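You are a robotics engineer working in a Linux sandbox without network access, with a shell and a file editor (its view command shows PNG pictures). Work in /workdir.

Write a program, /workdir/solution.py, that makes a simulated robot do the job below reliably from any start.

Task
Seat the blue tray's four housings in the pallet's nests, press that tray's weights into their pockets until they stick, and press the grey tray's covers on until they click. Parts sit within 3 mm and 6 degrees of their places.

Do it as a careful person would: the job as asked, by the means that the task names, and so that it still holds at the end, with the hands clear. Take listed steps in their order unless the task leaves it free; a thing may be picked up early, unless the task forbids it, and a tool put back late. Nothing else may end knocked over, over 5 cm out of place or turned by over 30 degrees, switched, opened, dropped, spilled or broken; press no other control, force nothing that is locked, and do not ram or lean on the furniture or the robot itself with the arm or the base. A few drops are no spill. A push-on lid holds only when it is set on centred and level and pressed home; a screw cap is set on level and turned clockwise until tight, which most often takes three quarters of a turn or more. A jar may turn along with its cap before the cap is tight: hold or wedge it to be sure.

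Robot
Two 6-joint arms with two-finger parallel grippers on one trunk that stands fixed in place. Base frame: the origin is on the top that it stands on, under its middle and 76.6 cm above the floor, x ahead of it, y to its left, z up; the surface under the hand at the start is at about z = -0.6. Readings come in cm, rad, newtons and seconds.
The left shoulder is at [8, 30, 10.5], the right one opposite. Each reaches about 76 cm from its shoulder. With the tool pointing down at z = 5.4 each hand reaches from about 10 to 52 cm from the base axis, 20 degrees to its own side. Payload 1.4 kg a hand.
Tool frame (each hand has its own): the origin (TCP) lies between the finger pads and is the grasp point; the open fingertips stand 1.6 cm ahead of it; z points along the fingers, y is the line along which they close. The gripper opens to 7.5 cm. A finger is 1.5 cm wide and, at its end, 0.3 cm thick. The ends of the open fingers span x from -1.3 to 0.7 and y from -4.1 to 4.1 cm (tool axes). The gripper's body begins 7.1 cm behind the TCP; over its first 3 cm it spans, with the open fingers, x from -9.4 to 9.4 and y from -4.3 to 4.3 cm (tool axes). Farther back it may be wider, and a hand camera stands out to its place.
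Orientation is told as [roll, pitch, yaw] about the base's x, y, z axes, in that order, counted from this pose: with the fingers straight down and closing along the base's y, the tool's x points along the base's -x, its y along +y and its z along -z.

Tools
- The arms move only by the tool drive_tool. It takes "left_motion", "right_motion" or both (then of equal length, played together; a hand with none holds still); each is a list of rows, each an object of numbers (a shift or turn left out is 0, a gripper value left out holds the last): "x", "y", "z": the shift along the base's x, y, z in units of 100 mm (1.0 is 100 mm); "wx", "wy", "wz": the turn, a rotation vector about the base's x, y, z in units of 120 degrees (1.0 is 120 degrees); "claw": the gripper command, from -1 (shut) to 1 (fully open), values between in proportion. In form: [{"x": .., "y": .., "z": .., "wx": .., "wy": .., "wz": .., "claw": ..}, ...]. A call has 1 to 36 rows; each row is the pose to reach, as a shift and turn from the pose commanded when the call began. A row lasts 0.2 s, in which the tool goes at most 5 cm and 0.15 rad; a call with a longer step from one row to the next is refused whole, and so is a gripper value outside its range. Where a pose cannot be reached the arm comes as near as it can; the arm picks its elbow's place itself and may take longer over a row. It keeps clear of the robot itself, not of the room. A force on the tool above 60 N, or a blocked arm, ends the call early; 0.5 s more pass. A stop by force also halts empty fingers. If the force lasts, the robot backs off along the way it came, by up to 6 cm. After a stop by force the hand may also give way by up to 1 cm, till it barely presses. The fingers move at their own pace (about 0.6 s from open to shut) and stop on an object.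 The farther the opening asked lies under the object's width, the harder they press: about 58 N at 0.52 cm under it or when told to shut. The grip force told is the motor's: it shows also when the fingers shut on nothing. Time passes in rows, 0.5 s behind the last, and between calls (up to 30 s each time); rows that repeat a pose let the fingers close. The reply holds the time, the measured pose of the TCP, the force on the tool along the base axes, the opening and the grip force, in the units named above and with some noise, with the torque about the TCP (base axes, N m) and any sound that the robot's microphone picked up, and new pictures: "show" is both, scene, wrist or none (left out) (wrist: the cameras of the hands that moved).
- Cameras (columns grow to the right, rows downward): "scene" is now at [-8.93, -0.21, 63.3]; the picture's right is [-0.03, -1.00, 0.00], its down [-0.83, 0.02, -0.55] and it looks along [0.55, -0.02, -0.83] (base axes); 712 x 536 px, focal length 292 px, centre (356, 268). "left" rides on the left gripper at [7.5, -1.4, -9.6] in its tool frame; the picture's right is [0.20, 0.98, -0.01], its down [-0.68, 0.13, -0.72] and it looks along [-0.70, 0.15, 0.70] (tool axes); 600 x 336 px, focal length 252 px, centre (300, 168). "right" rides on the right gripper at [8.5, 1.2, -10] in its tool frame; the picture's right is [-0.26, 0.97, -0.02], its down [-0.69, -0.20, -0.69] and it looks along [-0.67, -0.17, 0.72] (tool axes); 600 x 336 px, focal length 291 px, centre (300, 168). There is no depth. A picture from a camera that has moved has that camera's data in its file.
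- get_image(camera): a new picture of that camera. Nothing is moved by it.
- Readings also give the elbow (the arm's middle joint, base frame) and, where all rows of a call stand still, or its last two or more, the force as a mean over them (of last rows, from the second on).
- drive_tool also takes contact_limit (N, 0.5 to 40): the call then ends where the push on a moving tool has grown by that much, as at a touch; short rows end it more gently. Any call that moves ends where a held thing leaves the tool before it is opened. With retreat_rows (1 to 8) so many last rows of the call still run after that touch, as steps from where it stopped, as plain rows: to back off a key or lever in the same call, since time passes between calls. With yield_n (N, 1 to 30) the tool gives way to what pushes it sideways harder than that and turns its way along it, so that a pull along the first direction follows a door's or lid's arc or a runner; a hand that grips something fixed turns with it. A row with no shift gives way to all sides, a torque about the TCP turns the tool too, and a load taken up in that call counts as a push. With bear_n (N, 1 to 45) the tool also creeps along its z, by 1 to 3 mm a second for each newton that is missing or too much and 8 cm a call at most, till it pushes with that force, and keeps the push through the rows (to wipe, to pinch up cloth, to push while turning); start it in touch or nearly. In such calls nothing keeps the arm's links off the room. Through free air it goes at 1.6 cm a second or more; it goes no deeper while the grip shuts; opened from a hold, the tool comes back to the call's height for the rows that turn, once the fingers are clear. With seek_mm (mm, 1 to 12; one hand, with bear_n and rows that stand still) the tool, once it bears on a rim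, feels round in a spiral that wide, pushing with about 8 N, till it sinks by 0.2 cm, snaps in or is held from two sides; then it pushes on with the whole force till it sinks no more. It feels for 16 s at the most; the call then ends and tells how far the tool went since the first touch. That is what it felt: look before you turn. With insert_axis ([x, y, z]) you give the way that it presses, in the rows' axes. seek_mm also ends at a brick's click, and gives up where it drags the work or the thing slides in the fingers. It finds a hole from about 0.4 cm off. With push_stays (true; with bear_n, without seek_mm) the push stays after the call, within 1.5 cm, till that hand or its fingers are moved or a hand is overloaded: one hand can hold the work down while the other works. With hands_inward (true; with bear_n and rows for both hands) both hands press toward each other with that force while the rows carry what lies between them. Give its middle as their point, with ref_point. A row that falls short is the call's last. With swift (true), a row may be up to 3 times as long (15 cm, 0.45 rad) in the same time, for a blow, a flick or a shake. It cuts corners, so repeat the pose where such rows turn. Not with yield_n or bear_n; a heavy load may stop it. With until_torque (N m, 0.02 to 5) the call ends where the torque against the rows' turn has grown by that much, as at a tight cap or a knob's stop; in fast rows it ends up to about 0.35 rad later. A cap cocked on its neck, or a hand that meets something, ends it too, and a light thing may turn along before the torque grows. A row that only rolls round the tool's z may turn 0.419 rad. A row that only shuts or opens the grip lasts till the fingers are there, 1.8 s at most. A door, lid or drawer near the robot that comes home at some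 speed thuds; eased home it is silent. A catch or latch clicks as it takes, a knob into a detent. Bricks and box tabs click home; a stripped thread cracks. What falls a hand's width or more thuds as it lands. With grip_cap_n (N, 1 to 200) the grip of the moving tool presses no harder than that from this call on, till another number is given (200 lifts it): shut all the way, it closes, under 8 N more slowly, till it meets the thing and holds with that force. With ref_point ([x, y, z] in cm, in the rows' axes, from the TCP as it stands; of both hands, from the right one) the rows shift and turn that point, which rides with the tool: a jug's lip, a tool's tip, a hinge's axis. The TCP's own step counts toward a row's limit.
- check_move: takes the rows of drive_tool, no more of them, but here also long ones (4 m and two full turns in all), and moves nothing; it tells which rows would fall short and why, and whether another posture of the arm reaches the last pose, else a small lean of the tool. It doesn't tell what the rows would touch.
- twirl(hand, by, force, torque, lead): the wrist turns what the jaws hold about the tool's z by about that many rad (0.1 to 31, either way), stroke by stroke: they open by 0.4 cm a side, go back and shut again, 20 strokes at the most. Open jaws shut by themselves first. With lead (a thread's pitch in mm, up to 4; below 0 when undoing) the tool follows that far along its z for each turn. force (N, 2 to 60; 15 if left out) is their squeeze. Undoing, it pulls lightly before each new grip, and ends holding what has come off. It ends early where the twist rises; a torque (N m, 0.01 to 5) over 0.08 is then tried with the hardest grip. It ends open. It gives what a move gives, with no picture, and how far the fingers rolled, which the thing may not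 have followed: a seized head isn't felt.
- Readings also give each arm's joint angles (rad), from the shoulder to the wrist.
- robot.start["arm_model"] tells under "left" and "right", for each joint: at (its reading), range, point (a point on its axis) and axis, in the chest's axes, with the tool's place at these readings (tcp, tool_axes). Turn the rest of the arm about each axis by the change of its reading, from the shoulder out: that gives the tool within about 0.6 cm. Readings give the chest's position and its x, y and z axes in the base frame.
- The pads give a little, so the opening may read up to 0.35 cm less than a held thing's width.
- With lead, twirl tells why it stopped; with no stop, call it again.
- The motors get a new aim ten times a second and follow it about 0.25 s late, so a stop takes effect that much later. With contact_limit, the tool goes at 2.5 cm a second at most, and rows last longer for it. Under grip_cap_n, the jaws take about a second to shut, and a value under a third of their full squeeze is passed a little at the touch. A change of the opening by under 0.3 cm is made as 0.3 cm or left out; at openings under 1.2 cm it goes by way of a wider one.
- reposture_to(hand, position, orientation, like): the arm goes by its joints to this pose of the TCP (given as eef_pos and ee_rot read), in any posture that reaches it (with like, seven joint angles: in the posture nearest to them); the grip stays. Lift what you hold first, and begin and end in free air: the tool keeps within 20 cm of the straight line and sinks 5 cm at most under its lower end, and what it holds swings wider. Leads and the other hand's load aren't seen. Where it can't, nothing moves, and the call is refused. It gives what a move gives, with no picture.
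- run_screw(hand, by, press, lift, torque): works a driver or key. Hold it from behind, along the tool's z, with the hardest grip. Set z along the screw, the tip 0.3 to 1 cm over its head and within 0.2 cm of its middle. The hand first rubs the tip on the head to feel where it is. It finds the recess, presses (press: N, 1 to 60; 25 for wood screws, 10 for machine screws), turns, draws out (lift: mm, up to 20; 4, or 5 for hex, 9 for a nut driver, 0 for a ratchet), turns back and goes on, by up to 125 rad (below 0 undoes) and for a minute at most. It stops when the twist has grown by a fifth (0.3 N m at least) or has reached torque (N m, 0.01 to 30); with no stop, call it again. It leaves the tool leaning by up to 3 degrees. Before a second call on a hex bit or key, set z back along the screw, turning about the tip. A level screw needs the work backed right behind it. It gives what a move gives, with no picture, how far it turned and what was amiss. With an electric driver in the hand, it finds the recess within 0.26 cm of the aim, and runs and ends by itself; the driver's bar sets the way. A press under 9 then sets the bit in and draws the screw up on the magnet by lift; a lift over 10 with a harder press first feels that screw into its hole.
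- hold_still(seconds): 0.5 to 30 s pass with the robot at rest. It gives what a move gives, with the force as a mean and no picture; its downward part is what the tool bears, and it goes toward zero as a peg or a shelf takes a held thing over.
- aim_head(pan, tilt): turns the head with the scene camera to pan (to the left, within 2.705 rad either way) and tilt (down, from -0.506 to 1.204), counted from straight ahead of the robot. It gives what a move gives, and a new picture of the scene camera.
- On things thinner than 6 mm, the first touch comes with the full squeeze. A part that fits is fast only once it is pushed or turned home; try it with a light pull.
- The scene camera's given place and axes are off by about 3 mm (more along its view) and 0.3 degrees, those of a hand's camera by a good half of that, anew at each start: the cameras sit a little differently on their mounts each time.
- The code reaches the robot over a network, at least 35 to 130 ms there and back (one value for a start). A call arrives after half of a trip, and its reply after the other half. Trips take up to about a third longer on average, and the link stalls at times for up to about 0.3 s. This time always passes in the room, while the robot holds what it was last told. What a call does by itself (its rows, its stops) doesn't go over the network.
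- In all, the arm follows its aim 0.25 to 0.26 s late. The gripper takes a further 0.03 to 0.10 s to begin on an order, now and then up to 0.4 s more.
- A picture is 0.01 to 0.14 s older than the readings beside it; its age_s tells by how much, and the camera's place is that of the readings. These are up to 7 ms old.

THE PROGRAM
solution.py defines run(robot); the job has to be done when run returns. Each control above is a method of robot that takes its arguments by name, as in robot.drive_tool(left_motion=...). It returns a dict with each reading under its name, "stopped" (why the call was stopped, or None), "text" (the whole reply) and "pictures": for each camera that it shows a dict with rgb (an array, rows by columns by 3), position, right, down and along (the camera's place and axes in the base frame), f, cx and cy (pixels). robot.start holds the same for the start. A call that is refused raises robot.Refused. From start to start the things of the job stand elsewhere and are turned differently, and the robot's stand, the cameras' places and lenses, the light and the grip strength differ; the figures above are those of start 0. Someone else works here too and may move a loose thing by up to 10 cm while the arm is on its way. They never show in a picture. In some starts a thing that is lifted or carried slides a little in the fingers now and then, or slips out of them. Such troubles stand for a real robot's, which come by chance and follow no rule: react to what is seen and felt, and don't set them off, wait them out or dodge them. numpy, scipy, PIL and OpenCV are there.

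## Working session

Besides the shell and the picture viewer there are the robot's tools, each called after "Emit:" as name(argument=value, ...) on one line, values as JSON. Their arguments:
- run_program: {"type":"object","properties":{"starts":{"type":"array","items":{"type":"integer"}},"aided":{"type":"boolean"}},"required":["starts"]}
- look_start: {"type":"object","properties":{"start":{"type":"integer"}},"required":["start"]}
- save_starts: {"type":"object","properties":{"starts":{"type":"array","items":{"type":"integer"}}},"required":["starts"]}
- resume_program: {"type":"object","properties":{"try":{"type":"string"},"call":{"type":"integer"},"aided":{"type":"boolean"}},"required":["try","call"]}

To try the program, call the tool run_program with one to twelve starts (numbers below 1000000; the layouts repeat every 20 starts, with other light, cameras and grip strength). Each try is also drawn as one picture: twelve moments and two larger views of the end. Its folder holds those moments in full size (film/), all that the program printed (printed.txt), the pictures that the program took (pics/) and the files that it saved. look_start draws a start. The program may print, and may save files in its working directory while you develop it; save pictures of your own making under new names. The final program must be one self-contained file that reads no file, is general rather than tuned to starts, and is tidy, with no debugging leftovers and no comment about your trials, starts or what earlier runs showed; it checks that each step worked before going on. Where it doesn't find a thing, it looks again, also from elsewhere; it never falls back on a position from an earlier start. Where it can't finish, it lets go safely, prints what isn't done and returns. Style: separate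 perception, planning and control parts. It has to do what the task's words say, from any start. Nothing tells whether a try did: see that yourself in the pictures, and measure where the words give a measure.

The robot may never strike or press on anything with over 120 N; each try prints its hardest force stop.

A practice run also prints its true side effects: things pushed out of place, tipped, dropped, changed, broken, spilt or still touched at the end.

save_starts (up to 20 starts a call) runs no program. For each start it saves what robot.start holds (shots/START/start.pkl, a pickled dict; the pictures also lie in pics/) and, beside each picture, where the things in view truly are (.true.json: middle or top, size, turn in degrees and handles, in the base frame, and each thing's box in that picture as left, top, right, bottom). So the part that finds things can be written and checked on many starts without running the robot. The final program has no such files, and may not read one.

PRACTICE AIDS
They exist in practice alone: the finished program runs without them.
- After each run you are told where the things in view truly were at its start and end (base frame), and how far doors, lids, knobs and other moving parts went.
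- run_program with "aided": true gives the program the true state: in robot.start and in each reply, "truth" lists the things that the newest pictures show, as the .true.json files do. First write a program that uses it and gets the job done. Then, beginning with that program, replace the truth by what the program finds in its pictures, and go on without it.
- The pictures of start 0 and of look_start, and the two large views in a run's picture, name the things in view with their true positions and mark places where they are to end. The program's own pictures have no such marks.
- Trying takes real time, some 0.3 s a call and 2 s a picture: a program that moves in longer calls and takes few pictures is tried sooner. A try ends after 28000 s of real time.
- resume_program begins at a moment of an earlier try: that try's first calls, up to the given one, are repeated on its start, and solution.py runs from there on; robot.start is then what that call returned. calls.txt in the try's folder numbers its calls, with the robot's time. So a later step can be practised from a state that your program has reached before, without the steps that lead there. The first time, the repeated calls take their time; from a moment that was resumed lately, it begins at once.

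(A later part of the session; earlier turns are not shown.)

View /workdir/v/a.png

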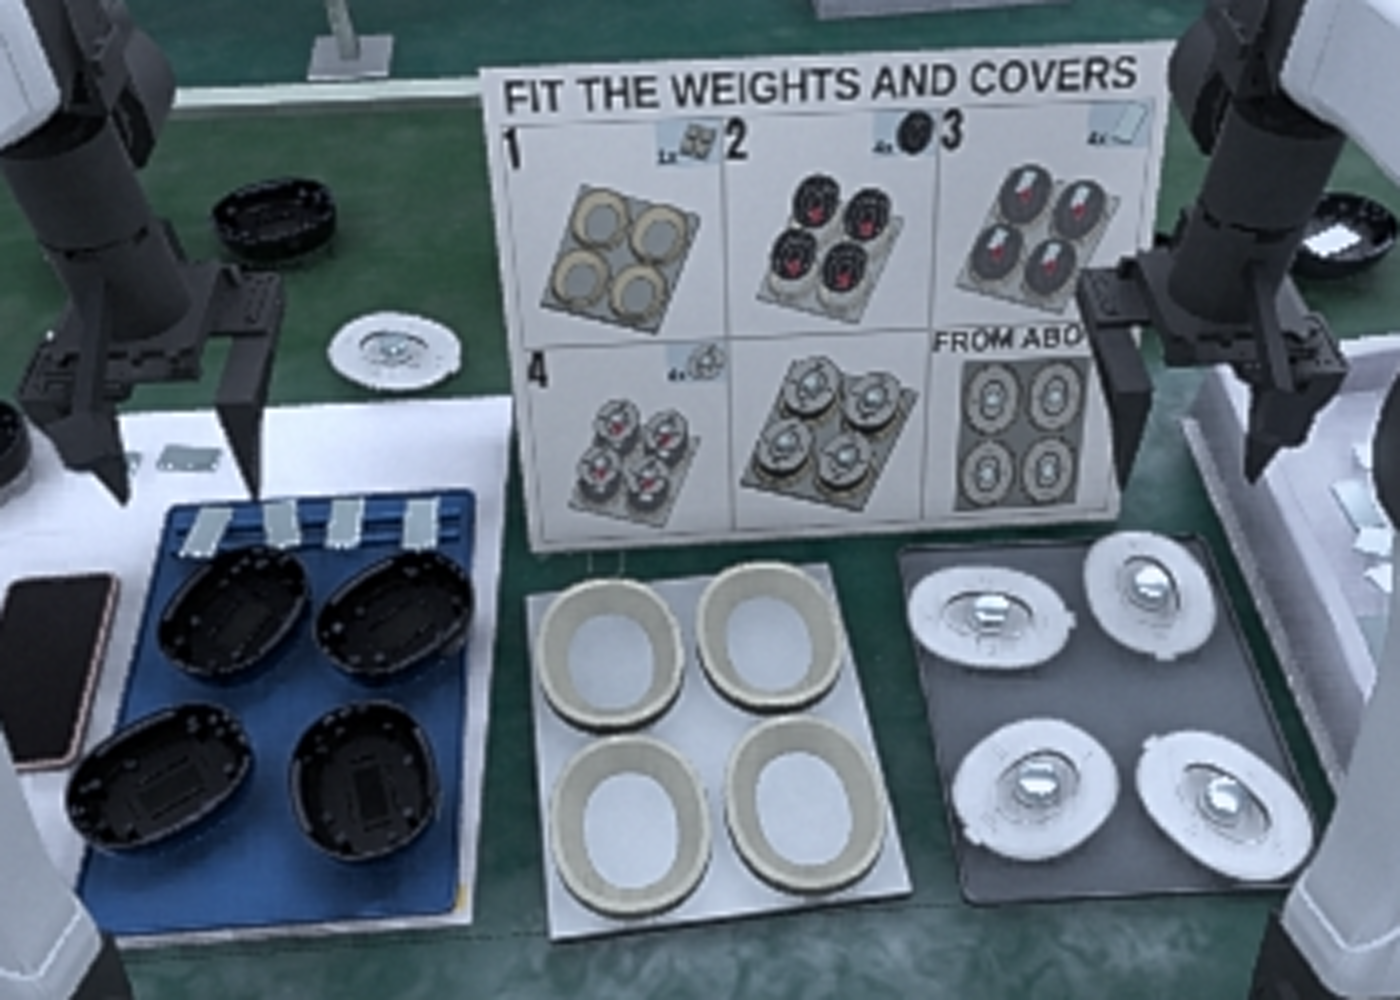

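View /workdir/v/b.png

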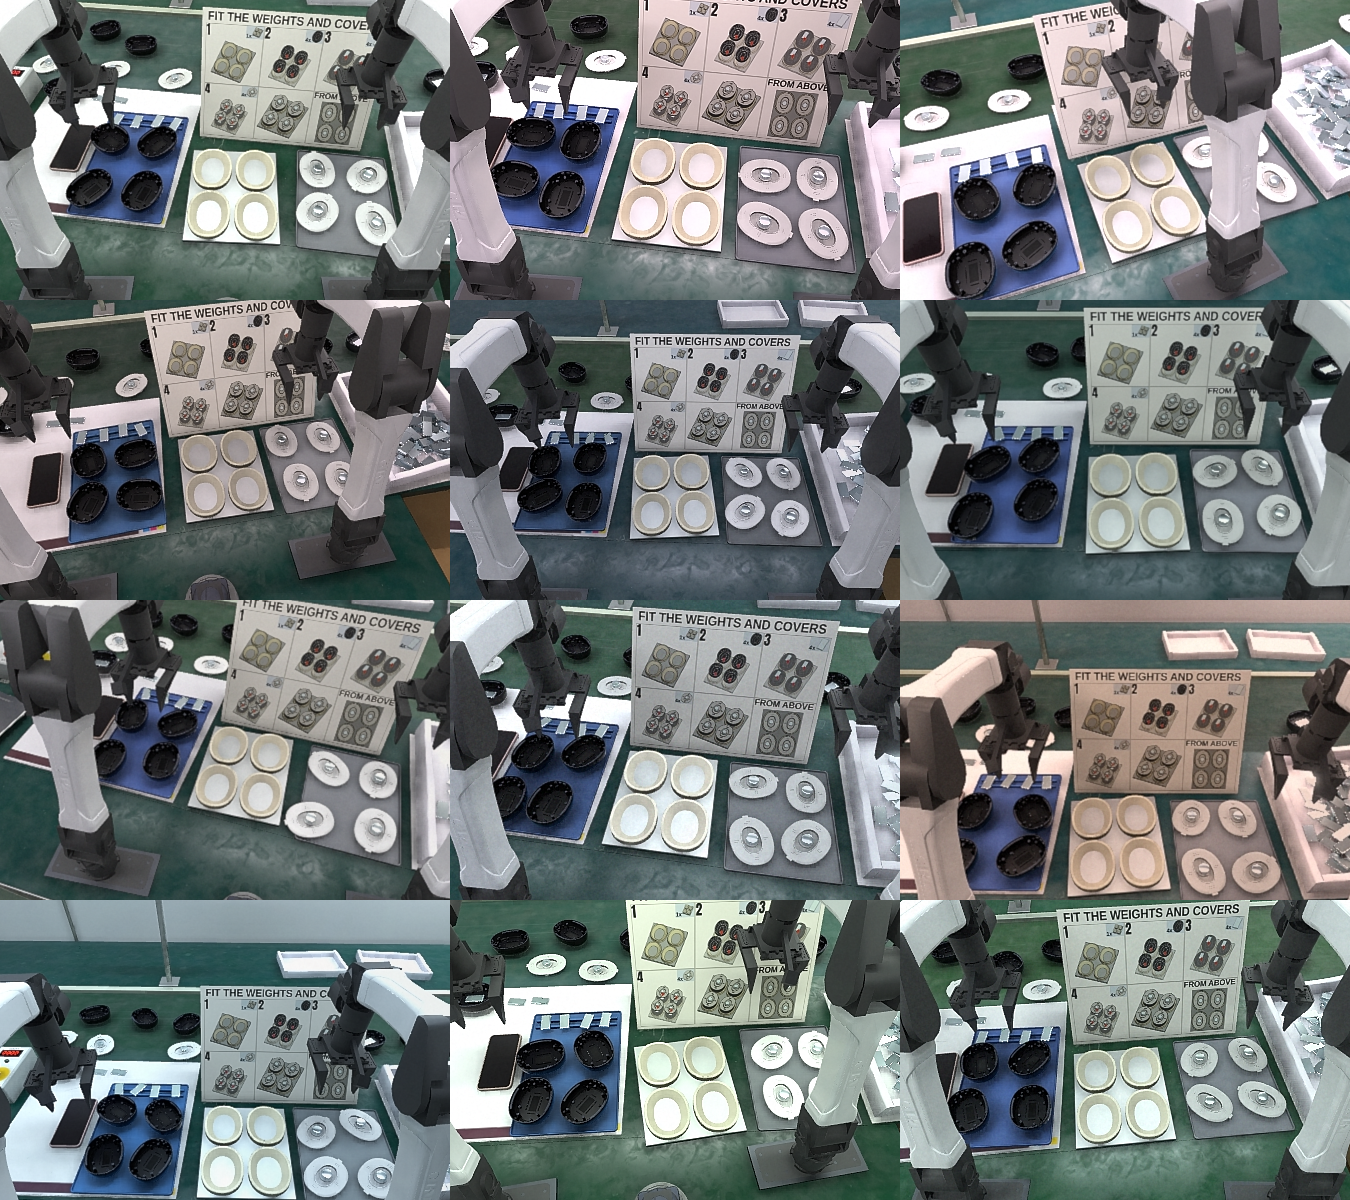

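```bash
cd /workdir; cat > /tmp/a.py <<'E'
import json,pickle,numpy as np
np.set_printoptions(precision=2,suppress=True,linewidth=200)
for s in range(20):
    T={}
    for c in ('scene','left','right'):
        t=json.load(open(f'shots/{s}/pics/000_{c}.true.json'))
        for x in t['things']: T[(x['name'],tuple(x['centre']))]=x
    T=list(T.values())
    d=pickle.load(open(f'shots/{s}/start.pkl','rb'))
    def g(n): return [x for x in T if x['name']==n]
    def f(n): return [(x['centre'],x['yaw']) for x in g(n)]
    w=np.array([x['centre'] for x in g('ballast weight')]);c=np.array([x['centre'] for x in g('housing cover')])
    print(s,'pal',f('nest pallet'),'ht',f('housing tray'),'leaf',f('leaflet'),'w',w.min(0),w.max(0),'c',c.min(0)[:2],c.max(0)[:2], {tuple(x['size']) for x in g('speaker housing')+g('housing cover')})
for s in range(20):
    d=pickle.load(open(f'shots/{s}/start.pkl','rb'))
    o=[]
    for h in ('left','right'):
        p=d['pictures'][h]; A=np.array(d['arm_model'][h]['tool_axes'])
        o+= [A@(np.array(p['position'])-d[h+'_eef_pos']),A@p['along'],p['f']]
    print(s,*o,d['pictures']['scene']['f'],d['pictures']['scene']['rgb'].shape,d['pictures']['left']['rgb'].shape,d['left_eef_pos'],d['right_eef_pos'])
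E
python3 /tmp/a.py;python3 -c "
import cv2,numpy as np
ims=[cv2.imread(f'shots/{s}/pics/000_{h}.png') for s,h in [(3,'right'),(11,'right'),(1,'left'),(5,'left'),(5,'right'),(6,'right'),(7,'left'),(6,'left')]]
cv2.imwrite('v/b.png',np.vstack([np.hstack(ims[i*2:i*2+2]) for i in range(4)]))
"
```

```text
0 pal [([29.8, -0.7, 0.6], -83.0)] ht [([33.9, 25.5, 0.4], 93.0)] leaf [] w [46.4 18.8  1.2] [47.  33.5  1.2] c [ 24.2 -31.8] [ 40.2 -20.2] {(11.0, 8.5, 1.8), (10.6, 8.5, 3.6)}
1 pal [([29.7, -1.2, 0.9], -92.0)] ht [([39.2, 23.6, 0.6], 83.0)] leaf [] w [50.9 14.1  1.5] [52.5 30.1  1.5] c [ 22.  -33.6] [ 36.7 -20.4] {(11.0, 8.5, 1.8), (10.6, 8.5, 3.6)}
2 pal [([29.4, 3.7, 1.2], -93.0)] ht [([35.5, 30.2, 0.9], 87.0)] leaf [] w [47.9 21.9  1.8] [48.7 36.9  1.8] c [ 21.4 -26.2] [ 34.1 -14.6] {(11.0, 8.5, 1.8), (10.6, 8.5, 3.6)}
3 pal [([27.9, -22.9, 1.0], -94.0)] ht [] leaf [([51.7, -34.3, 13.0], -96.0)] w [46.9 -5.9  1.6] [48.5  9.8  1.6] c [ 18.7 -53. ] [ 32.8 -40. ] {(11.0, 8.5, 1.8), (10.6, 8.5, 3.6)}
4 pal [([30.8, -7.8, 0.4], -91.0)] ht [([35.3, 19.0, 0.1], 92.0)] leaf [] w [48. 12.  1.] [48.9 27.7  1. ] c [ 23.1 -37. ] [ 38.1 -25.3] {(11.0, 8.5, 1.8), (10.6, 8.5, 3.6)}
5 pal [([34.6, 1.7, 1.0], -86.0)] ht [([40.0, 28.5, 0.7], 90.0)] leaf [] w [52.7 20.9  1.6] [53.  36.5  1.6] c [ 27.7 -27.9] [ 42.1 -16.4] {(11.0, 8.5, 1.8), (10.6, 8.5, 3.6)}
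6 pal [([32.3, -2.8, 0.4], -90.0)] ht [([39.2, 23.5, 0.2], 88.0)] leaf [] w [51.8 15.4  1. ] [52.6 30.4  1. ] c [ 26.1 -33.1] [ 40.1 -21.1] {(11.0, 8.5, 1.8), (10.6, 8.5, 3.6)}
7 pal [([34.1, 5.3, 0.9], -93.0)] ht [([40.6, 30.1, 0.6], 85.0)] leaf [] w [53.2 21.2  1.4] [54.6 36.7  1.4] c [ 23.9 -26.5] [ 39.  -10.9] {(11.0, 8.5, 1.8), (10.6, 8.5, 3.6)}
8 pal [([33.9, 7.4, 1.3], -93.0)] ht [([39.5, 33.2, 1.0], 87.0)] leaf [] w [51.8 25.1  1.8] [53.4 40.4  1.8] c [ 25.7 -22.9] [ 40.1 -10.8] {(11.0, 8.5, 1.8), (10.6, 8.5, 3.6)}
9 pal [([33.4, 7.2, 0.9], -80.0)] ht [([35.4, 33.6, 0.6], 95.0)] leaf [] w [47.3 27.1  1.5] [48.7 42.2  1.5] c [ 27.7 -23.3] [42.6 -9.9] {(11.0, 8.5, 1.8), (10.6, 8.5, 3.6)}
10 pal [([34.0, -8.3, 0.7], -96.0)] ht [] leaf [] w [53.4  8.5  1.2] [55.3 24.2  1.2] c [ 23.9 -38. ] [ 38.8 -25.4] {(11.0, 8.5, 1.8), (10.6, 8.5, 3.6)}
11 pal [([25.9, -9.3, 0.5], -90.0)] ht [] leaf [([51.5, -22.4, 12.5], -96.0)] w [47.3  7.1  1.1] [48.9 21.6  1.1] c [ 18.2 -41.5] [ 31.8 -29.7] {(11.0, 8.5, 1.8), (10.6, 8.5, 3.6)}
12 pal [([29.8, 1.5, 1.0], -83.0)] ht [([33.1, 27.7, 0.7], 93.0)] leaf [] w [45.1 20.7  1.5] [46.8 36.7  1.5] c [ 27.5 -30.1] [ 41.3 -17.3] {(11.0, 8.5, 1.8), (10.6, 8.5, 3.6)}
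13 pal [([33.0, 7.0, 0.6], -91.0)] ht [([38.1, 33.5, 0.3], 87.0)] leaf [] w [50.8 24.8  1.1] [51.4 35.5  1.1] c [ 23.4 -23.7] [ 38.4 -11.3] {(11.0, 8.5, 1.8), (10.6, 8.5, 3.6)}
14 pal [([33.1, 4.2, 1.1], -96.0)] ht [([41.1, 31.2, 0.8], 84.0)] leaf [] w [53.1 21.6  1.6] [54.8 37.7  1.6] c [ 21.5 -25.3] [ 39.2 -12.4] {(11.0, 8.5, 1.8), (10.6, 8.5, 3.6)}
15 pal [([33.9, 5.6, 0.7], -86.0)] ht [([35.8, 33.3, 0.4], 98.0)] leaf [] w [47.  27.3  1.2] [49.1 43.   1.2] c [ 28.8 -24.4] [ 42.8 -12.7] {(11.0, 8.5, 1.8), (10.6, 8.5, 3.6)}
16 pal [([32.1, 4.9, 0.4], -86.0)] ht [([35.5, 31.2, 0.1], 90.0)] leaf [] w [48.2 23.7  1. ] [48.9 39.6  1. ] c [ 25.6 -24.7] [ 39.5 -12.7] {(11.0, 8.5, 1.8), (10.6, 8.5, 3.6)}
17 pal [([32.7, 1.1, 0.4], -89.0)] ht [([34.8, 26.8, 0.1], 90.0)] leaf [] w [47.4 19.2  1. ] [48.  34.3  1. ] c [ 22.  -30.3] [ 38.3 -16.4] {(11.0, 8.5, 1.8), (10.6, 8.5, 3.6)}
18 pal [([30.5, -2.6, 1.1], -91.0)] ht [([33.8, 25.8, 0.9], 93.0)] leaf [] w [46.1 18.3  1.7] [47.3 34.5  1.7] c [ 26.8 -32.5] [ 40.8 -20.6] {(11.0, 8.5, 1.8), (10.6, 8.5, 3.6)}
19 pal [([31.4, -10.0, 0.7], -88.0)] ht [] leaf [] w [51.4  6.5  1.3] [52.8 22.   1.3] c [ 23.7 -41.1] [ 37.5 -28.7] {(11.0, 8.5, 1.8), (10.6, 8.5, 3.6)}
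0 [ 7.48 -1.3  -9.59] [-0.7   0.15  0.7 ] 252.5 [  8.49   1.27 -10.  ] [-0.67 -0.17  0.72] 290.7 291.7 (536, 712, 3) (336, 600, 3) [39.93, 29.6, 12.99] [39.92, -29.73, 13.05]
1 [ 8.44 -1.23 -9.62] [-0.67  0.12  0.73] 281.6 [ 8.77  1.17 -9.98] [-0.6  -0.17  0.78] 300.4 312.0 (536, 712, 3) (336, 600, 3) [39.91, 29.68, 13.02] [39.93, -29.66, 13.04]
2 [ 7.52 -1.64 -9.54] [-0.67  0.12  0.73] 263.0 [  7.97   1.71 -10.  ] [-0.61 -0.06  0.79] 287.3 353.7 (536, 712, 3) (336, 600, 3) [39.95, 29.61, 13.01] [39.97, -29.63, 13.05]
3 [ 8.25 -1.6  -9.53] [-0.62  0.19  0.76] 293.5 [ 8.2   2.05 -9.76] [-0.7  -0.17  0.7 ] 287.1 355.4 (536, 712, 3) (336, 600, 3) [39.98, 29.65, 13.03] [39.92, -29.65, 13.06]
4 [ 7.91 -1.9  -9.5 ] [-0.67  0.09  0.73] 260.8 [  8.21   2.17 -10.08] [-0.64 -0.14  0.76] 248.6 292.7 (536, 712, 3) (336, 600, 3) [39.93, 29.66, 12.4] [39.92, -29.69, 13.07]
5 [ 7.93 -1.46 -9.79] [-0.66  0.15  0.74] 241.6 [ 8.06  1.59 -9.97] [-0.66 -0.14  0.74] 300.0 295.3 (536, 712, 3) (336, 600, 3) [39.95, 29.67, 13.12] [39.93, -29.65, 13.06]
6 [ 7.4  -1.91 -9.61] [-0.7   0.13  0.71] 287.8 [  8.25   1.8  -10.05] [-0.64 -0.08  0.76] 305.7 342.8 (536, 712, 3) (336, 600, 3) [39.95, 29.65, 13.56] [39.93, -29.66, 13.07]
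7 [  8.04  -1.79 -10.07] [-0.7   0.16  0.7 ] 278.2 [ 8.43  1.06 -9.69] [-0.66 -0.12  0.74] 304.0 309.2 (536, 712, 3) (336, 600, 3) [39.95, 29.68, 12.88] [39.97, -29.65, 13.05]
8 [ 8.69 -1.91 -9.98] [-0.65  0.09  0.75] 297.6 [ 8.23  1.07 -9.6 ] [-0.6  -0.12  0.79] 250.3 354.1 (536, 712, 3) (336, 600, 3) [39.95, 29.61, 13.05] [39.91, -29.66, 13.07]
9 [ 7.72 -1.78 -9.52] [-0.6   0.08  0.79] 258.5 [ 7.68  1.67 -9.57] [-0.58 -0.15  0.8 ] 245.8 330.4 (536, 712, 3) (336, 600, 3) [39.92, 29.63, 13.05] [39.94, -29.71, 13.05]
10 [ 7.86 -1.83 -9.57] [-0.66  0.08  0.74] 303.3 [ 7.67  1.99 -9.61] [-0.59 -0.13  0.8 ] 271.2 315.1 (536, 712, 3) (336, 600, 3) [39.93, 29.63, 13.09] [39.88, -29.67, 13.03]
11 [ 8.13 -1.34 -9.94] [-0.69  0.09  0.72] 302.0 [ 8.06  1.26 -9.88] [-0.67 -0.1   0.74] 256.6 326.0 (536, 712, 3) (336, 600, 3) [39.92, 29.62, 13.66] [40.02, -29.65, 13.11]
12 [ 7.97 -1.63 -9.8 ] [-0.61  0.15  0.78] 242.7 [ 8.2   1.77 -9.79] [-0.63 -0.15  0.76] 248.0 323.4 (536, 712, 3) (336, 600, 3) [39.95, 29.68, 11.5] [39.95, -29.7, 13.09]
13 [ 7.74 -1.17 -9.54] [-0.67  0.11  0.73] 260.3 [  8.29   1.56 -10.01] [-0.67 -0.11  0.73] 245.7 284.9 (536, 712, 3) (336, 600, 3) [39.95, 29.62, 10.92] [39.85, -29.72, 13.02]
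14 [  8.11  -1.05 -10.08] [-0.59  0.11  0.8 ] 263.2 [ 7.92  2.19 -9.8 ] [-0.69 -0.17  0.7 ] 279.9 306.2 (536, 712, 3) (336, 600, 3) [39.93, 29.64, 11.06] [40.0, -29.64, 13.06]
15 [ 8.   -1.49 -9.89] [-0.68  0.2   0.7 ] 245.6 [ 7.48  2.12 -9.51] [-0.67 -0.15  0.73] 280.2 365.6 (536, 712, 3) (336, 600, 3) [39.9, 29.58, 11.84] [39.96, -29.66, 13.07]
16 [ 7.73 -1.16 -9.79] [-0.65  0.09  0.75] 303.9 [ 8.4   1.8  -9.83] [-0.59 -0.16  0.79] 298.9 355.1 (536, 712, 3) (336, 600, 3) [39.92, 29.59, 12.52] [39.93, -29.66, 13.05]
17 [ 8.32 -1.87 -9.67] [-0.64  0.19  0.74] 253.5 [ 7.93  1.43 -9.77] [-0.67 -0.13  0.73] 249.1 305.1 (536, 712, 3) (336, 600, 3) [39.94, 29.6, 13.04] [39.92, -29.7, 13.06]
18 [ 8.09 -1.82 -9.59] [-0.62  0.19  0.76] 267.1 [ 7.52  1.55 -9.72] [-0.69 -0.09  0.72] 304.7 297.0 (536, 712, 3) (336, 600, 3) [39.93, 29.6, 13.02] [39.97, -29.64, 13.07]
19 [ 8.66 -1.25 -9.9 ] [-0.69  0.09  0.72] 259.5 [ 7.63  1.5  -9.57] [-0.66 -0.18  0.73] 268.1 275.1 (536, 712, 3) (336, 600, 3) [39.88, 29.64, 13.03] [39.96, -29.7, 13.06]
```

View /workdir/v/b.png

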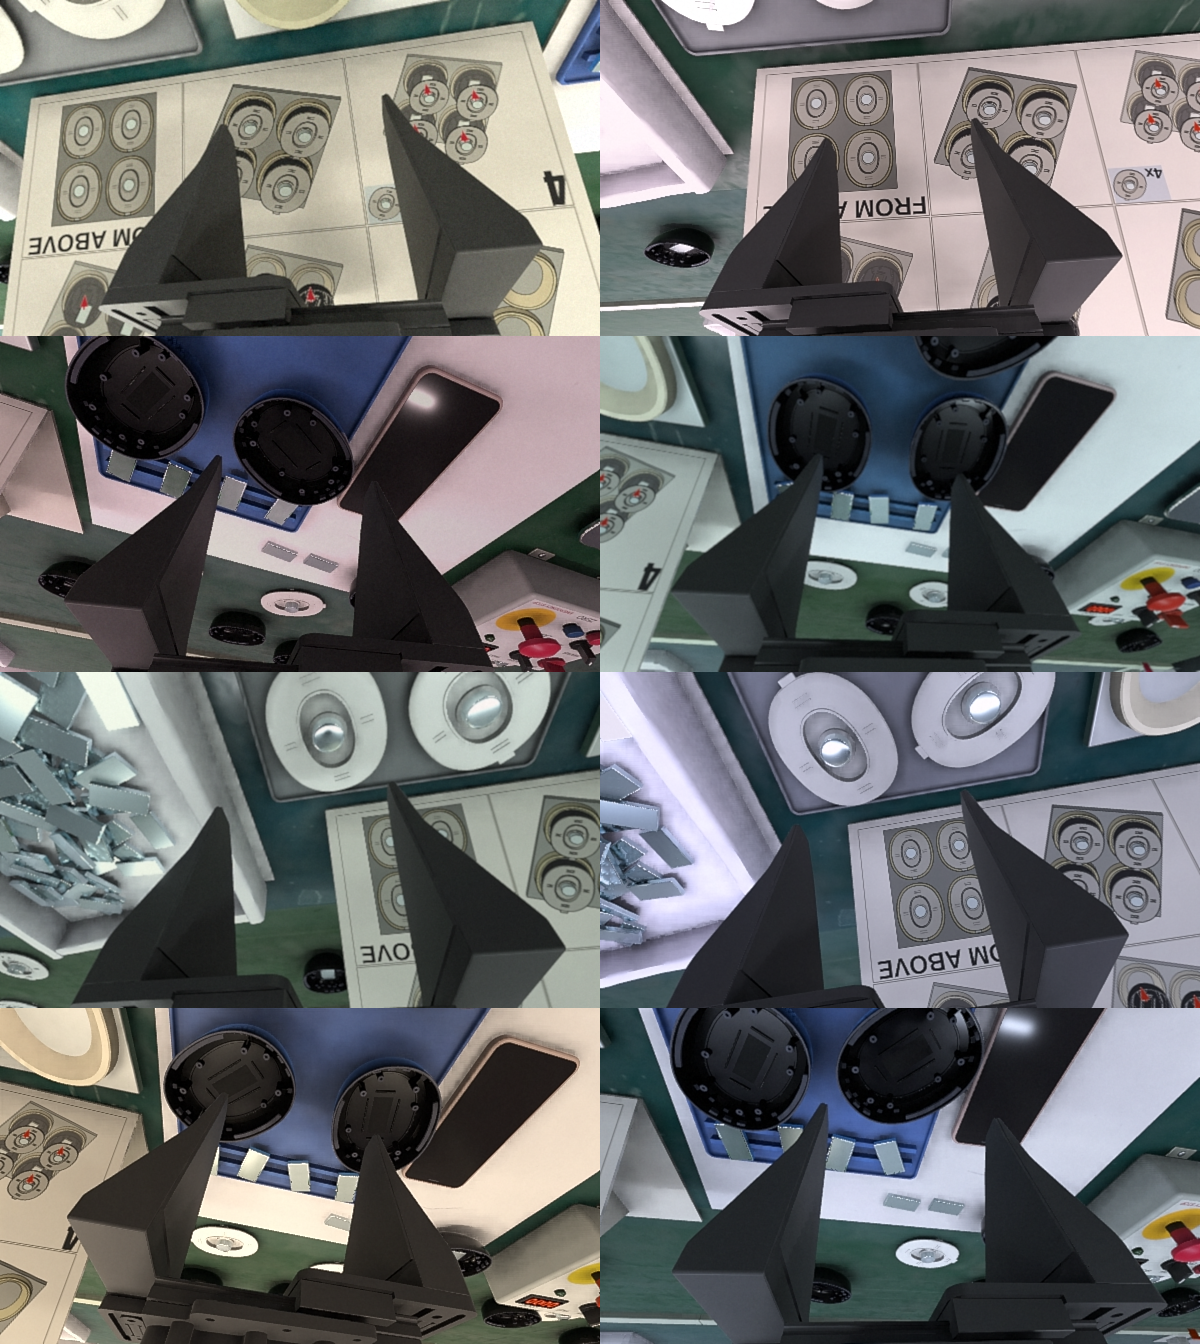

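```bash
cd /workdir; mkdir -p dev; cat > dev/xlib.py <<'E'
import numpy as np, pickle, os, sys, time
from scipy.spatial.transform import Rotation as Rot
np.set_printoptions(precision=3,suppress=True,linewidth=200)
R0=np.diag([-1.,1,-1])
def rv(v): return Rot.from_rotvec(v).as_matrix()
def lg(R): return Rot.from_matrix(R).as_rotvec()
def ori(yaw=0,pitch=0,roll=0):
    return rv([0,0,np.radians(yaw)])@rv([0,-np.radians(pitch),0])@rv([np.radians(roll),0,0])@R0
def pose(r,h): return np.array(r[h+'_eef_pos'],float),Rot.from_euler('xyz',r[h+'_ee_rot']).as_matrix()@R0
class X:
    def __init__(s,robot):
        s.r=robot; s.last=robot.start; s.cmd={h:pose(robot.start,h) for h in('left','right')}; s.log=[('start',dict(robot.start),dict(s.cmd))]
    def go(s,h,p,R=None,claw=None,step=3.,hold=1,tag='',**kw):
        p0,Ra=s.cmd[h]; p=np.array(p,float); R=Ra if R is None else R
        w=lg(R@Ra.T); n=max(1,int(np.ceil(max(np.linalg.norm(p-p0)/step,np.linalg.norm(w)/.14))))
        rows=[]
        for i in list(range(1,n+1))+[n]*hold:
            d=(p-p0)*i/n/10; a=w*i/n/np.radians(120)
            row=dict(zip(('x','y','z','wx','wy','wz'),map(float,[*d,*a])))
            if claw is not None: row['claw']=claw/3.75-1
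            rows.append(row)
        r=s.r.drive_tool(**{h+'_motion':rows},**kw); s.cmd[h]=(p,R); s.last=r
        pp,RR=pose(r,h)
        print(len(s.log),tag,h,'t',r['time'],'cmd',p,'err',pp-p,np.degrees(lg(RR@R.T)),'F',r[h+'_contact_force'],'open',r[h+'_opening'],r[h+'_grasp_force'],r['stopped'])
        s.log.append((tag,dict(r),dict(s.cmd)))
        if r['stopped']: s.cmd[h]=(pp,RR); print(r['text'])
        return r
    def pic(s,c,tag=''):
        r=s.r.get_image(camera=c); s.log.append((tag,dict(r),dict(s.cmd))); return r
    def save(s): pickle.dump(s.log,open('log.pkl','wb'))
E
cat > dev/e1.py <<'E'
def run(robot):
    x=X(robot)
    print(os.getcwd(),sys.version,[a for a in dir(robot) if not a.startswith('_')])
    print(robot.start['truth'])
    try:
        r=x.go('left',[30,22,12],ori(0),show='wrist'); print(r['text']); print(list(r))
        x.go('left',[23,20,8],ori(0,-15),show='wrist')
        x.go('left',[20,19,7],ori(0,-30),show='wrist')
        x.go('left',[25,19,7],ori(0,0),show='wrist')
        x.go('left',[25,21,7],ori(-70,0),show='wrist')
        x.go('left',[24,24,7],ori(-70,-35),show='wrist')
        x.go('left',[25,19,7],ori(-70,25),show='wrist')
        x.go('left',[28,5,12],ori(-80,-20),show='wrist')
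        x.go('left',[24,5,6],ori(-80,0),show='wrist')
        x.go('left',[24,4,10],ori(0,0),show='wrist')
        x.go('left',[35,22,12],ori(0,0))
        x.go('left',[46,24,7],ori(0,0),show='wrist')
        x.go('left',[47,24,4],ori(0,0),claw=4,show='wrist')
        x.go('left',[46,27,7],ori(-85,0),show='wrist')
        x.go('left',[30,30,14],ori(0,0),claw=0,show='wrist')
        x.go('right',[28,-22,12],ori(0),show='wrist')
        x.go('right',[24,-21,5],ori(0),show='wrist')
        x.go('right',[20,-21,5],ori(0,-30),show='wrist')
        x.go('right',[25,-21,5],ori(40,35),show='wrist')
        x.go('right',[25,-21,5],ori(100,35),show='wrist')
        x.go('right',[24,-7,5],ori(80,35),show='wrist')
        x.go('right',[24,13,5],ori(80,45),show='wrist')
        x.go('right',[28,-5,12],ori(80,-20),show='wrist')
        x.go('right',[40,-10,12],ori(10,10),show='wrist')
        x.go('right',[44,-2,18],ori(10,30),show='wrist')
        x.go('right',[44,-12,18],ori(10,30),show='wrist')
        x.go('right',[40,5,12],ori(20,20),show='wrist')
        x.go('right',[30,-30,14],ori(0,0),show='both')
        r=x.pic('right'); print(r['text'],list(r))
    finally: x.save()
E
cat dev/xlib.py dev/e1.py > solution.py
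```

```text
(no output)
```

Emit:
run_program(starts=[0], aided=true)

```text
start 0: the program ran to its end; ended at 59 s after 29 calls; force stops 0; side effects: none; picture: runs/002_start0/film.png
truly, at the start (base frame, cm): nest pallet middle [29.8, -0.7, 0.6], turned -83.0 degrees; speaker housing middle [25.1, 19.2, 2.0], turned 17.0 degrees; speaker housing middle [25.7, 31.1, 2.0], turned -54.0 degrees; speaker housing middle [37.4, 18.8, 2.0], turned 135.0 degrees; speaker housing middle [37.9, 29.2, 2.0], turned 157.0 degrees; ballast weight middle [46.8, 18.8, 1.2], turned -177.0 degrees; housing cover middle [38.5, -20.2, 0.6], turned -95.0 degrees; ballast weight middle [47.0, 24.0, 1.2], turned -179.0 degrees; housing cover middle [40.2, -31.2, 0.6], turned 178.0 degrees; ballast weight middle [46.9, 28.5, 1.2], turned -164.0 degrees; housing cover middle [25.3, -20.7, 0.6], turned 127.0 degrees; ballast weight middle [46.4, 33.5, 1.2], turned 172.0 degrees; housing cover middle [24.2, -31.8, 0.6], turned 38.0 degrees; housing tray middle [33.9, 25.5, 0.4], turned 93.0 degrees; work board middle [38.4, 36.1, -0.4], turned -87.0 degrees; cover tray middle [31.9, -26.0, -0.2], turned -88.0 degrees
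truly, at the end (base frame, cm): nest pallet middle [29.8, -0.7, 0.6], turned -83.0 degrees; speaker housing middle [25.1, 19.2, 2.0], turned 17.0 degrees; speaker housing middle [25.7, 31.1, 2.0], turned -54.0 degrees; speaker housing middle [37.4, 18.8, 2.0], turned 135.0 degrees; speaker housing middle [37.9, 29.2, 2.0], turned 157.0 degrees; ballast weight middle [46.8, 18.8, 1.2], turned -177.0 degrees; housing cover middle [38.5, -20.2, 0.6], turned -95.0 degrees; ballast weight middle [47.0, 24.0, 1.2], turned -179.0 degrees; housing cover middle [40.2, -31.2, 0.6], turned 178.0 degrees; ballast weight middle [46.9, 28.5, 1.2], turned -164.0 degrees; housing cover middle [25.3, -20.7, 0.6], turned 127.0 degrees; ballast weight middle [46.4, 33.5, 1.2], turned 172.0 degrees; housing cover middle [24.2, -31.8, 0.6], turned 38.0 degrees; cover tray middle [31.9, -26.0, -0.2], turned -88.0 degrees; housing tray middle [33.9, 25.5, 0.4], turned 93.0 degrees; work board middle [38.4, 36.1, -0.4], turned -87.0 degrees
 left t 16.7 cmd [24.  5.  6.] err [-0.57  2.63 -0.88] [-5.801 -1.087  1.217] F [2.0, -2.5, -0.1] open 7.49 0.0 None
10  left t 19.5 cmd [24.  4. 10.] err [-0.52  2.07 -0.89] [-0.257 -6.59   0.499] F [1.0, -1.1, -1.5] open 7.49 0.1 None
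11  left t 22.0 cmd [35. 22. 12.] err [-0.47  2.35 -0.66] [ 0.423 -7.385  2.135] F [-3.9, 0.2, -1.1] open 7.49 0.1 None
12  left t 23.8 cmd [46. 24.  7.] err [-0.47  2.27 -0.72] [ 0.403 -7.099  1.906] F [-5.5, 0.8, -1.1] open 7.49 0.1 None
13  left t 25.1 cmd [47. 24.  4.] err [-0.58  2.24 -0.55] [ 0.403 -7.099  1.906] F [-0.9, -0.3, 1.7] open 4.0 0.0 None
14  left t 28.1 cmd [46. 27.  7.] err [-0.46  2.25 -0.86] [-6.665 -0.723  2.377] F [4.8, -0.2, 0.4] open 4.0 0.0 None
15  left t 31.3 cmd [30. 30. 14.] err [-0.35  2.01 -0.82] [-0.182 -7.221  0.729] F [3.0, 0.4, 1.5] open 0.0 44.3 None
16  right t 33.2 cmd [ 28. -22.  12.] err [-0.19 -0.23  0.11] [0.285 0.517 0.4  ] F [2.9, 0.8, 0.4] open 7.49 0.0 None
17  right t 34.6 cmd [ 24. -21.   5.] err [-0.1   0.    0.11] [0.226 0.689 0.514] F [2.5, 0.6, 0.1] open 7.49 0.0 None
18  right t 36.3 cmd [ 20. -21.   5.] err [ 0.26  0.05 -0.12] [-0.355 -1.121 -0.376] F [-2.8, -0.7, -0.3] open 7.49 0.0 None
19  right t 38.8 cmd [ 25. -21.   5.] err [-1.39 -0.09 -0.02] [-5.563 15.021 -8.797] F [2.6, 1.0, 1.6] open 7.49 0.0 None
20  right t 41.2 cmd [ 25. -21.   5.] err [-1.05 -0.04 -0.08] [-15.145   2.529  -8.899] F [-2.4, 0.0, -2.0] open 7.49 0.0 None
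21  right t 43.1 cmd [24. -7.  5.] err [-1.47 -0.11  0.04] [-13.294   7.984  -7.209] F [-1.7, -3.2, -0.1] open 7.49 0.1 None
22  right t 45.4 cmd [24. 13.  5.] err [-1.22 -0.16 -0.02] [-13.287   9.05   -6.304] F [-1.8, -3.8, -0.7] open 7.49 0.1 None
23  right t 47.2 cmd [28. -5. 12.] err [-2.9   8.02 -3.08] [ 13.825  -3.833 -10.021] F [-1.1, -1.6, -0.5] open 7.49 0.0 None
24  right t 50.0 cmd [ 40. -10.  12.] err [-3.2   7.42 -3.22] [  5.323 -11.571  -8.341] F [2.0, 2.8, 0.7] open 7.49 0.0 None
25  right t 51.7 cmd [44. -2. 18.] err [-3.17  7.46 -3.18] [  8.217 -11.334  -6.84 ] F [-2.7, -4.4, -1.2] open 7.49 0.1 None
26  right t 53.4 cmd [ 44. -12.  18.] err [-2.9   7.22 -3.23] [  7.962 -11.546  -8.131] F [3.7, 2.9, 0.6] open 7.49 0.0 None
27  right t 55.6 cmd [40.  5. 12.] err [-2.65  7.65 -2.84] [  9.651 -11.481  -8.057] F [-2.6, -5.9, -1.8] open 7.49 0.0 None
28  right t 59.1 cmd [ 30. -30.  14.] err [-2.55  7.63 -3.13] [  1.928 -13.831 -10.167] F [1.8, 0.2, 0.9] open 7.49 0.1 None
taken ['stopped', 'text', 'taken', 'truth', 'pictures']
```

```bash
cd /workdir; ls runs/002_start0 runs/002_start0/pics | head -30; cut -c1-900 runs/002_start0/printed.txt | head -60; head -5 runs/002_start0/calls.txt | cut -c1-300; python3 -c "
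import pickle
L=pickle.load(open('runs/002_start0/log.pkl','rb'))
for i,(t,r,c) in enumerate(L):
    print(i,[l for l in r['text'].split('\n') if not l.startswith(('left_','right_','chest','head','time'))])
" | cut -c1-500
```

```text
runs/002_start0:
calls.txt
film
film.png
log.pkl
pics
printed.txt
solution.py

runs/002_start0/pics:
000_left.json
000_left.png
000_right.json
000_right.png
000_scene.json
000_scene.png
001_left.json
001_left.png
002_left.json
002_left.png
003_left.json
003_left.png
004_left.json
004_left.png
006_left.json
006_left.png
007_left.json
007_left.png
008_left.json
008_left.png
/workdir/runs/002_start0 3.13.15 (main, Aug  5 2026, 12:25:43) [GCC 15.3.0] ['Refused', 'start']
[{'name': 'nest pallet', 'centre': [29.8, -0.7, 0.6], 'size': [21.0, 25.0, 2.6], 'yaw': -83.0, 'tilt': 0, 'foot_top_z': [-0.6, 1.9]}, {'name': 'speaker housing', 'centre': [25.1, 19.2, 2.0], 'size': [10.6, 8.5, 3.6], 'yaw': 17.0, 'tilt': 0, 'foot_top_z': [0.2, 3.8]}, {'name': 'speaker housing', 'centre': [25.7, 31.1, 2.0], 'size': [10.6, 8.5, 3.6], 'yaw': -54.0, 'tilt': 0, 'foot_top_z': [0.2, 3.8]}, {'name': 'speaker housing', 'centre': [37.4, 18.8, 2.0], 'size': [10.6, 8.5, 3.6], 'yaw': 135.0, 'tilt': 0, 'foot_top_z': [0.1, 3.8]}, {'name': 'speaker housing', 'centre': [37.9, 29.2, 2.0], 'size': [10.6, 8.5, 3.6], 'yaw': 157.0, 'tilt': 0, 'foot_top_z': [0.2, 3.8]}, {'name': 'ballast weight', 'centre': [46.8, 18.8, 1.2], 'size': [4.4, 2.2, 0.5], 'yaw': -177.0, 'tilt': 0, 'foot_top_z': [1.0, 1.5]}, {'name': 'housing cover', 'centre': [38.5, -20.2, 0.6], 'size': [11.0, 8.5, 1.8], 'yaw': -95.
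1  left t 1.8 cmd [30. 22. 12.] err [-0.12 -0.05  0.08] [-0.399  0.403 -0.629] F [2.4, -0.2, 1.4] open 7.49 0.0 None
time: 1.8
left_eef_pos: [29.88, 21.95, 12.08]
left_ee_rot: [-0.007, 0.007, -0.011]
left_contact_force: [2.4, -0.2, 1.4]
left_torque: [-0.06, 0.03, -0.04]
left_opening: 7.49
left_grasp_force: 0.0
left_joint angles: [0.274, 0.087, 0.0, 1.752, 1.307, 1.562, 0.264]
left_elbow: [10.09, 28.8, 36.78]
right_eef_pos: [39.93, -29.72, 13.06]
right_ee_rot: [0.007, -0.009, -0.009]
right_contact_force: [0.0, 0.9, -0.4]
right_torque: [0.01, 0.0, 0.04]
right_opening: 7.49
right_grasp_force: 0.0
right_joint angles: [0.003, 0.433, 0.0, 1.272, 1.428, 1.564, 0.012]
right_elbow: [19.1, -29.91, 34.49]
left joints allow a turn about the tool's z of: [2.443, -1.745]
chest position: [0.0, 0.01, 10.5]
chest axes: [[1.0, 0.0, 0.0], [0.0, 1.0, 0.0], [0.0, 0.0, 1.0]]
head pan, tilt: [-0.03, 0.983]
['stopped', 'text', 'time', 'left_eef_pos', 'left_ee_rot', 'left_contact_force', 'left_torque', 'left_opening', 'left_grasp_force', 'left_joint angles', 'left_elbow', 'right_eef_pos', 'right_ee_rot', 'right_contact_force', 'right_torque', 'right_opening', 'right_grasp_force', 'right_joint angles', 'right_elbow', "left joints allow a turn about the tool's z of", 'chest position', 'chest axes', 'head pan, tilt', 'truth', 'pictures']
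2  left t 3.3 cmd [23. 20.  8.] err [0.06 0.26 0.09] [ 0.496 -0.393 -0.934] F [1.3, 0.4, -0.1] open 7.49 0.1 None
3  left t 4.6 cmd [20. 19.  7.] err [ 0.29  0.04 -0.05] [ 0.147 -1.123 -0.371] F [0.4, 0.2, -0.2] open 7.49 0.0 None
4  left t 6.3 cmd [25. 19.  7.] err [-0.31 -0.01  0.09] [-0.169  0.574 -0.629] F [2.8, 0.0, 0.8] open 7.49 0.1 None
5  left t 9.0 cmd [25. 21.  7.] err [ 0.14 -0.25 -0.02] [-0.389  0.222  0.9  ] F [1.2, -0.4, 0.2] open 7.49 0.1 None
6  left t 10.8 cmd [24. 24.  7.] err [ 0.07 -0.13 -0.17] [-0.938  0.266 -0.313] F [-1.8, 1.0, 0.5] open 7.49 0.1 None
7  left t 13.3 cmd [25. 19.  7.] err [-0.08  0.24  0.  ] [0.839 0.592 0.897] F [1.8, -1.4, 1.7] open 7.49 0.1 None
8  left t 15.2 cmd [28.  5. 12.] err [-0.44  1.85 -0.99] [-8.252 -1.714  1.169] F [-2.2, 4.1, -1.7] open 7.49 0.1 None
9  left t 16.7 cmd [24.  5.  6.] err [-0.57  2.63 -0.88] [-5.801 -1.087  1.217] F [2.0, -2.5, -0.1] open 7.49 0.0 None
10  left t 19.5 cmd [24.  4. 10.] err [-0.52  2.07 -0.89] [-0.257 -6.59   0.499] F [1.0, -1.1, -1.5] open 7.49 0.1 None
11  left t 22.0 cmd [35. 22. 12.] err [-0.47  2.35 -0.66] [ 0.423 -7.385  2.135] F [-3.9, 0.2, -1.1] open 7.49 0.1 None
12  left t 23.8 cmd [46. 24.  7.] err [-0.47  2.27 -0.72] [ 0.403 -7.099  1.906] F [-5.5, 0.8, -1.1] open 7.49 0.1 None
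13  left t 25.1 cmd [47. 24.  4.] err [-0.58  2.24 -0.55] [ 0.403 -7.099  1.906] F [-0.9, -0.3, 1.7] open 4.0 0.0 None
14  left t 28.1 cmd [46. 27.  7.] err [-0.46  2.25 -0.86] [-6.665 -0.723  2.377] F [4.8, -0.2, 0.4] open 4.0 0.0 None
15  left t 31.3 cmd [30. 30. 14.] err [-0.35  2.01 -0.82] [-0.182 -7.221  0.729] F [3.0, 0.4, 1.5] open 0.0 44.3 None
16  right t 33.2 cmd [ 28. -22.  12.] err [-0.19 -0.23  0.11] [0.285 0.517 0.4  ] F [2.9, 0.8, 0.4] open 7.49 0.0 None
17  right t 34.6 cmd [ 24. -21.   5.] err [-0.1   0.    0.11] [0.226 0.689 0.514] F [2.5, 0.6, 0.1] open 7.49 0.0 None
18  right t 36.3 cmd [ 20. -21.   5.] err [ 0.26  0.05 -0.12] [-0.355 -1.121 -0.376] F [-2.8, -0.7, -0.3] open 7.49 0.0 None
19  right t 38.8 cmd [ 25. -21.   5.] err [-1.39 -0.09 -0.02] [-5.563 15.021 -8.797] F [2.6, 1.0, 1.6] open 7.49 0.0 None
20  right t 41.2 cmd [ 25. -21.   5.] err [-1.05 -0.04 -0.08] [-15.145   2.529  -8.899] F [-2.4, 0.0, -2.0] open 7.49 0.0 None
21  right t 43.1 cmd [24. -7.  5.] err [-1.47 -0.11  0.04] [-13.294   7.984  -7.209] F [-1.7, -3.2, -0.1] open 7.49 0.1 None
22  right t 45.4 cmd [24. 13.  5.] err [-1.22 -0.16 -0.02] [-13.287   9.05   -6.304] F [-1.8, -3.8, -0.7] open 7.49 0.1 None
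23  right t 47.2 cmd [28. -5. 12.] err [-2.9   8.02 -3.08] [ 13.825  -3.833 -10.021] F [-1.1, -1.6, -0.5] open 7.49 0.0 None
24  right t 50.0 cmd [ 40. -10.  12.] err [-3.2   7.42 -3.22] [  5.323 -11.571  -8.341] F [2.0, 2.8, 0.7] open 7.49 0.0 None
25  right t 51.7 cmd [44. -2. 18.] err [-3.17  7.46 -3.18] [  8.217 -11.334  -6.84 ] F [-2.7, -4.4, -1.2] open 7.49 0.1 None
26  right t 53.4 cmd [ 44. -12.  18.] err [-2.9   7.22 -3.23] [  7.962 -11.546  -8.131] F [3.7, 2.9, 0.6] open 7.49 0.0 None
27  right t 55.6 cmd [40.  5. 12.] err [-2.65  7.65 -2.84] [  9.651 -11.481  -8.057] F [-2.6, -5.9, -1.8] open 7.49 0.0 None
28  right t 59.1 cmd [ 30. -30.  14.] err [-2.55  7.63 -3.13] [  1.928 -13.831 -10.167] F [1.8, 0.2, 0.9] open 7.49 0.1 None
taken ['stopped', 'text', 'taken', 'truth', 'pictures']
1 1.8 s drive_tool
2 3.3 s drive_tool
3 4.6 s drive_tool
4 6.3 s drive_tool
5 9.0 s drive_tool
0 []
1 ["left joints allow a turn about the tool's z of: [2.443, -1.745]"]
2 ["left joints allow a turn about the tool's z of: [2.618, -1.745]"]
3 ["left joints allow a turn about the tool's z of: [2.443, -1.745]"]
4 ["left joints allow a turn about the tool's z of: [2.618, -1.571]"]
5 ["left joints allow a turn about the tool's z of: [1.396, -2.967]"]
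6 ["left joints allow a turn about the tool's z of: [1.571, -2.618]"]
7 ["left joints allow a turn about the tool's z of: [1.222, -3.142]"]
8 ['left hand out of reach, approached as far as the arm can: row 6 (row 6: joint 4 at its end (1 is at the shoulder); short by 2.4 cm and 0.122 rad)', "left joints allow a turn about the tool's z of: [1.571, -2.618]"]
9 ["left joints allow a turn about the tool's z of: [1.571, -2.618]"]
10 ["left joints allow a turn about the tool's z of: [3.142, -1.047]"]
11 ["left joints allow a turn about the tool's z of: [2.443, -1.92]"]
12 ["left joints allow a turn about the tool's z of: [2.269, -1.92]"]
13 ["left joints allow a turn about the tool's z of: [2.269, -1.92]"]
14 ["left joints allow a turn about the tool's z of: [0.524, -3.491]"]
15 ["left joints allow a turn about the tool's z of: [2.094, -2.269]"]
16 ["right joints allow a turn about the tool's z of: [1.745, -2.443]"]
17 ["right joints allow a turn about the tool's z of: [1.745, -2.618]"]
18 ["right joints allow a turn about the tool's z of: [1.745, -2.443]"]
19 ["right hand out of reach, approached as far as the arm can: row 9 (row 9: the arm would meet the robot's body; short by 0.7 cm and 0.175 rad)", "right joints allow a turn about the tool's z of: [2.443, -2.094]"]
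20 ["right joints allow a turn about the tool's z of: [3.665, -0.698]"]
21 ["right joints allow a turn about the tool's z of: [2.443, -1.745]"]
22 ["right joints allow a turn about the tool's z of: [2.094, -2.094]"]
23 ['right hand out of reach, approached as far as the arm can: row 6 (row 6: joint 4 at its end (1 is at the shoulder); short by 1.8 cm and 0.105 rad)', "right joints allow a turn about the tool's z of: [2.269, -1.92]"]
24 ["right joints allow a turn about the tool's z of: [1.396, -2.793]"]
25 ["right joints allow a turn about the tool's z of: [1.222, -2.793]"]
26 ["right joints allow a turn about the tool's z of: [1.396, -2.618]"]
27 ["right joints allow a turn about the tool's z of: [1.222, -2.793]"]
28 ["right joints allow a turn about the tool's z of: [1.571, -2.793]"]
29 ['taken']
```

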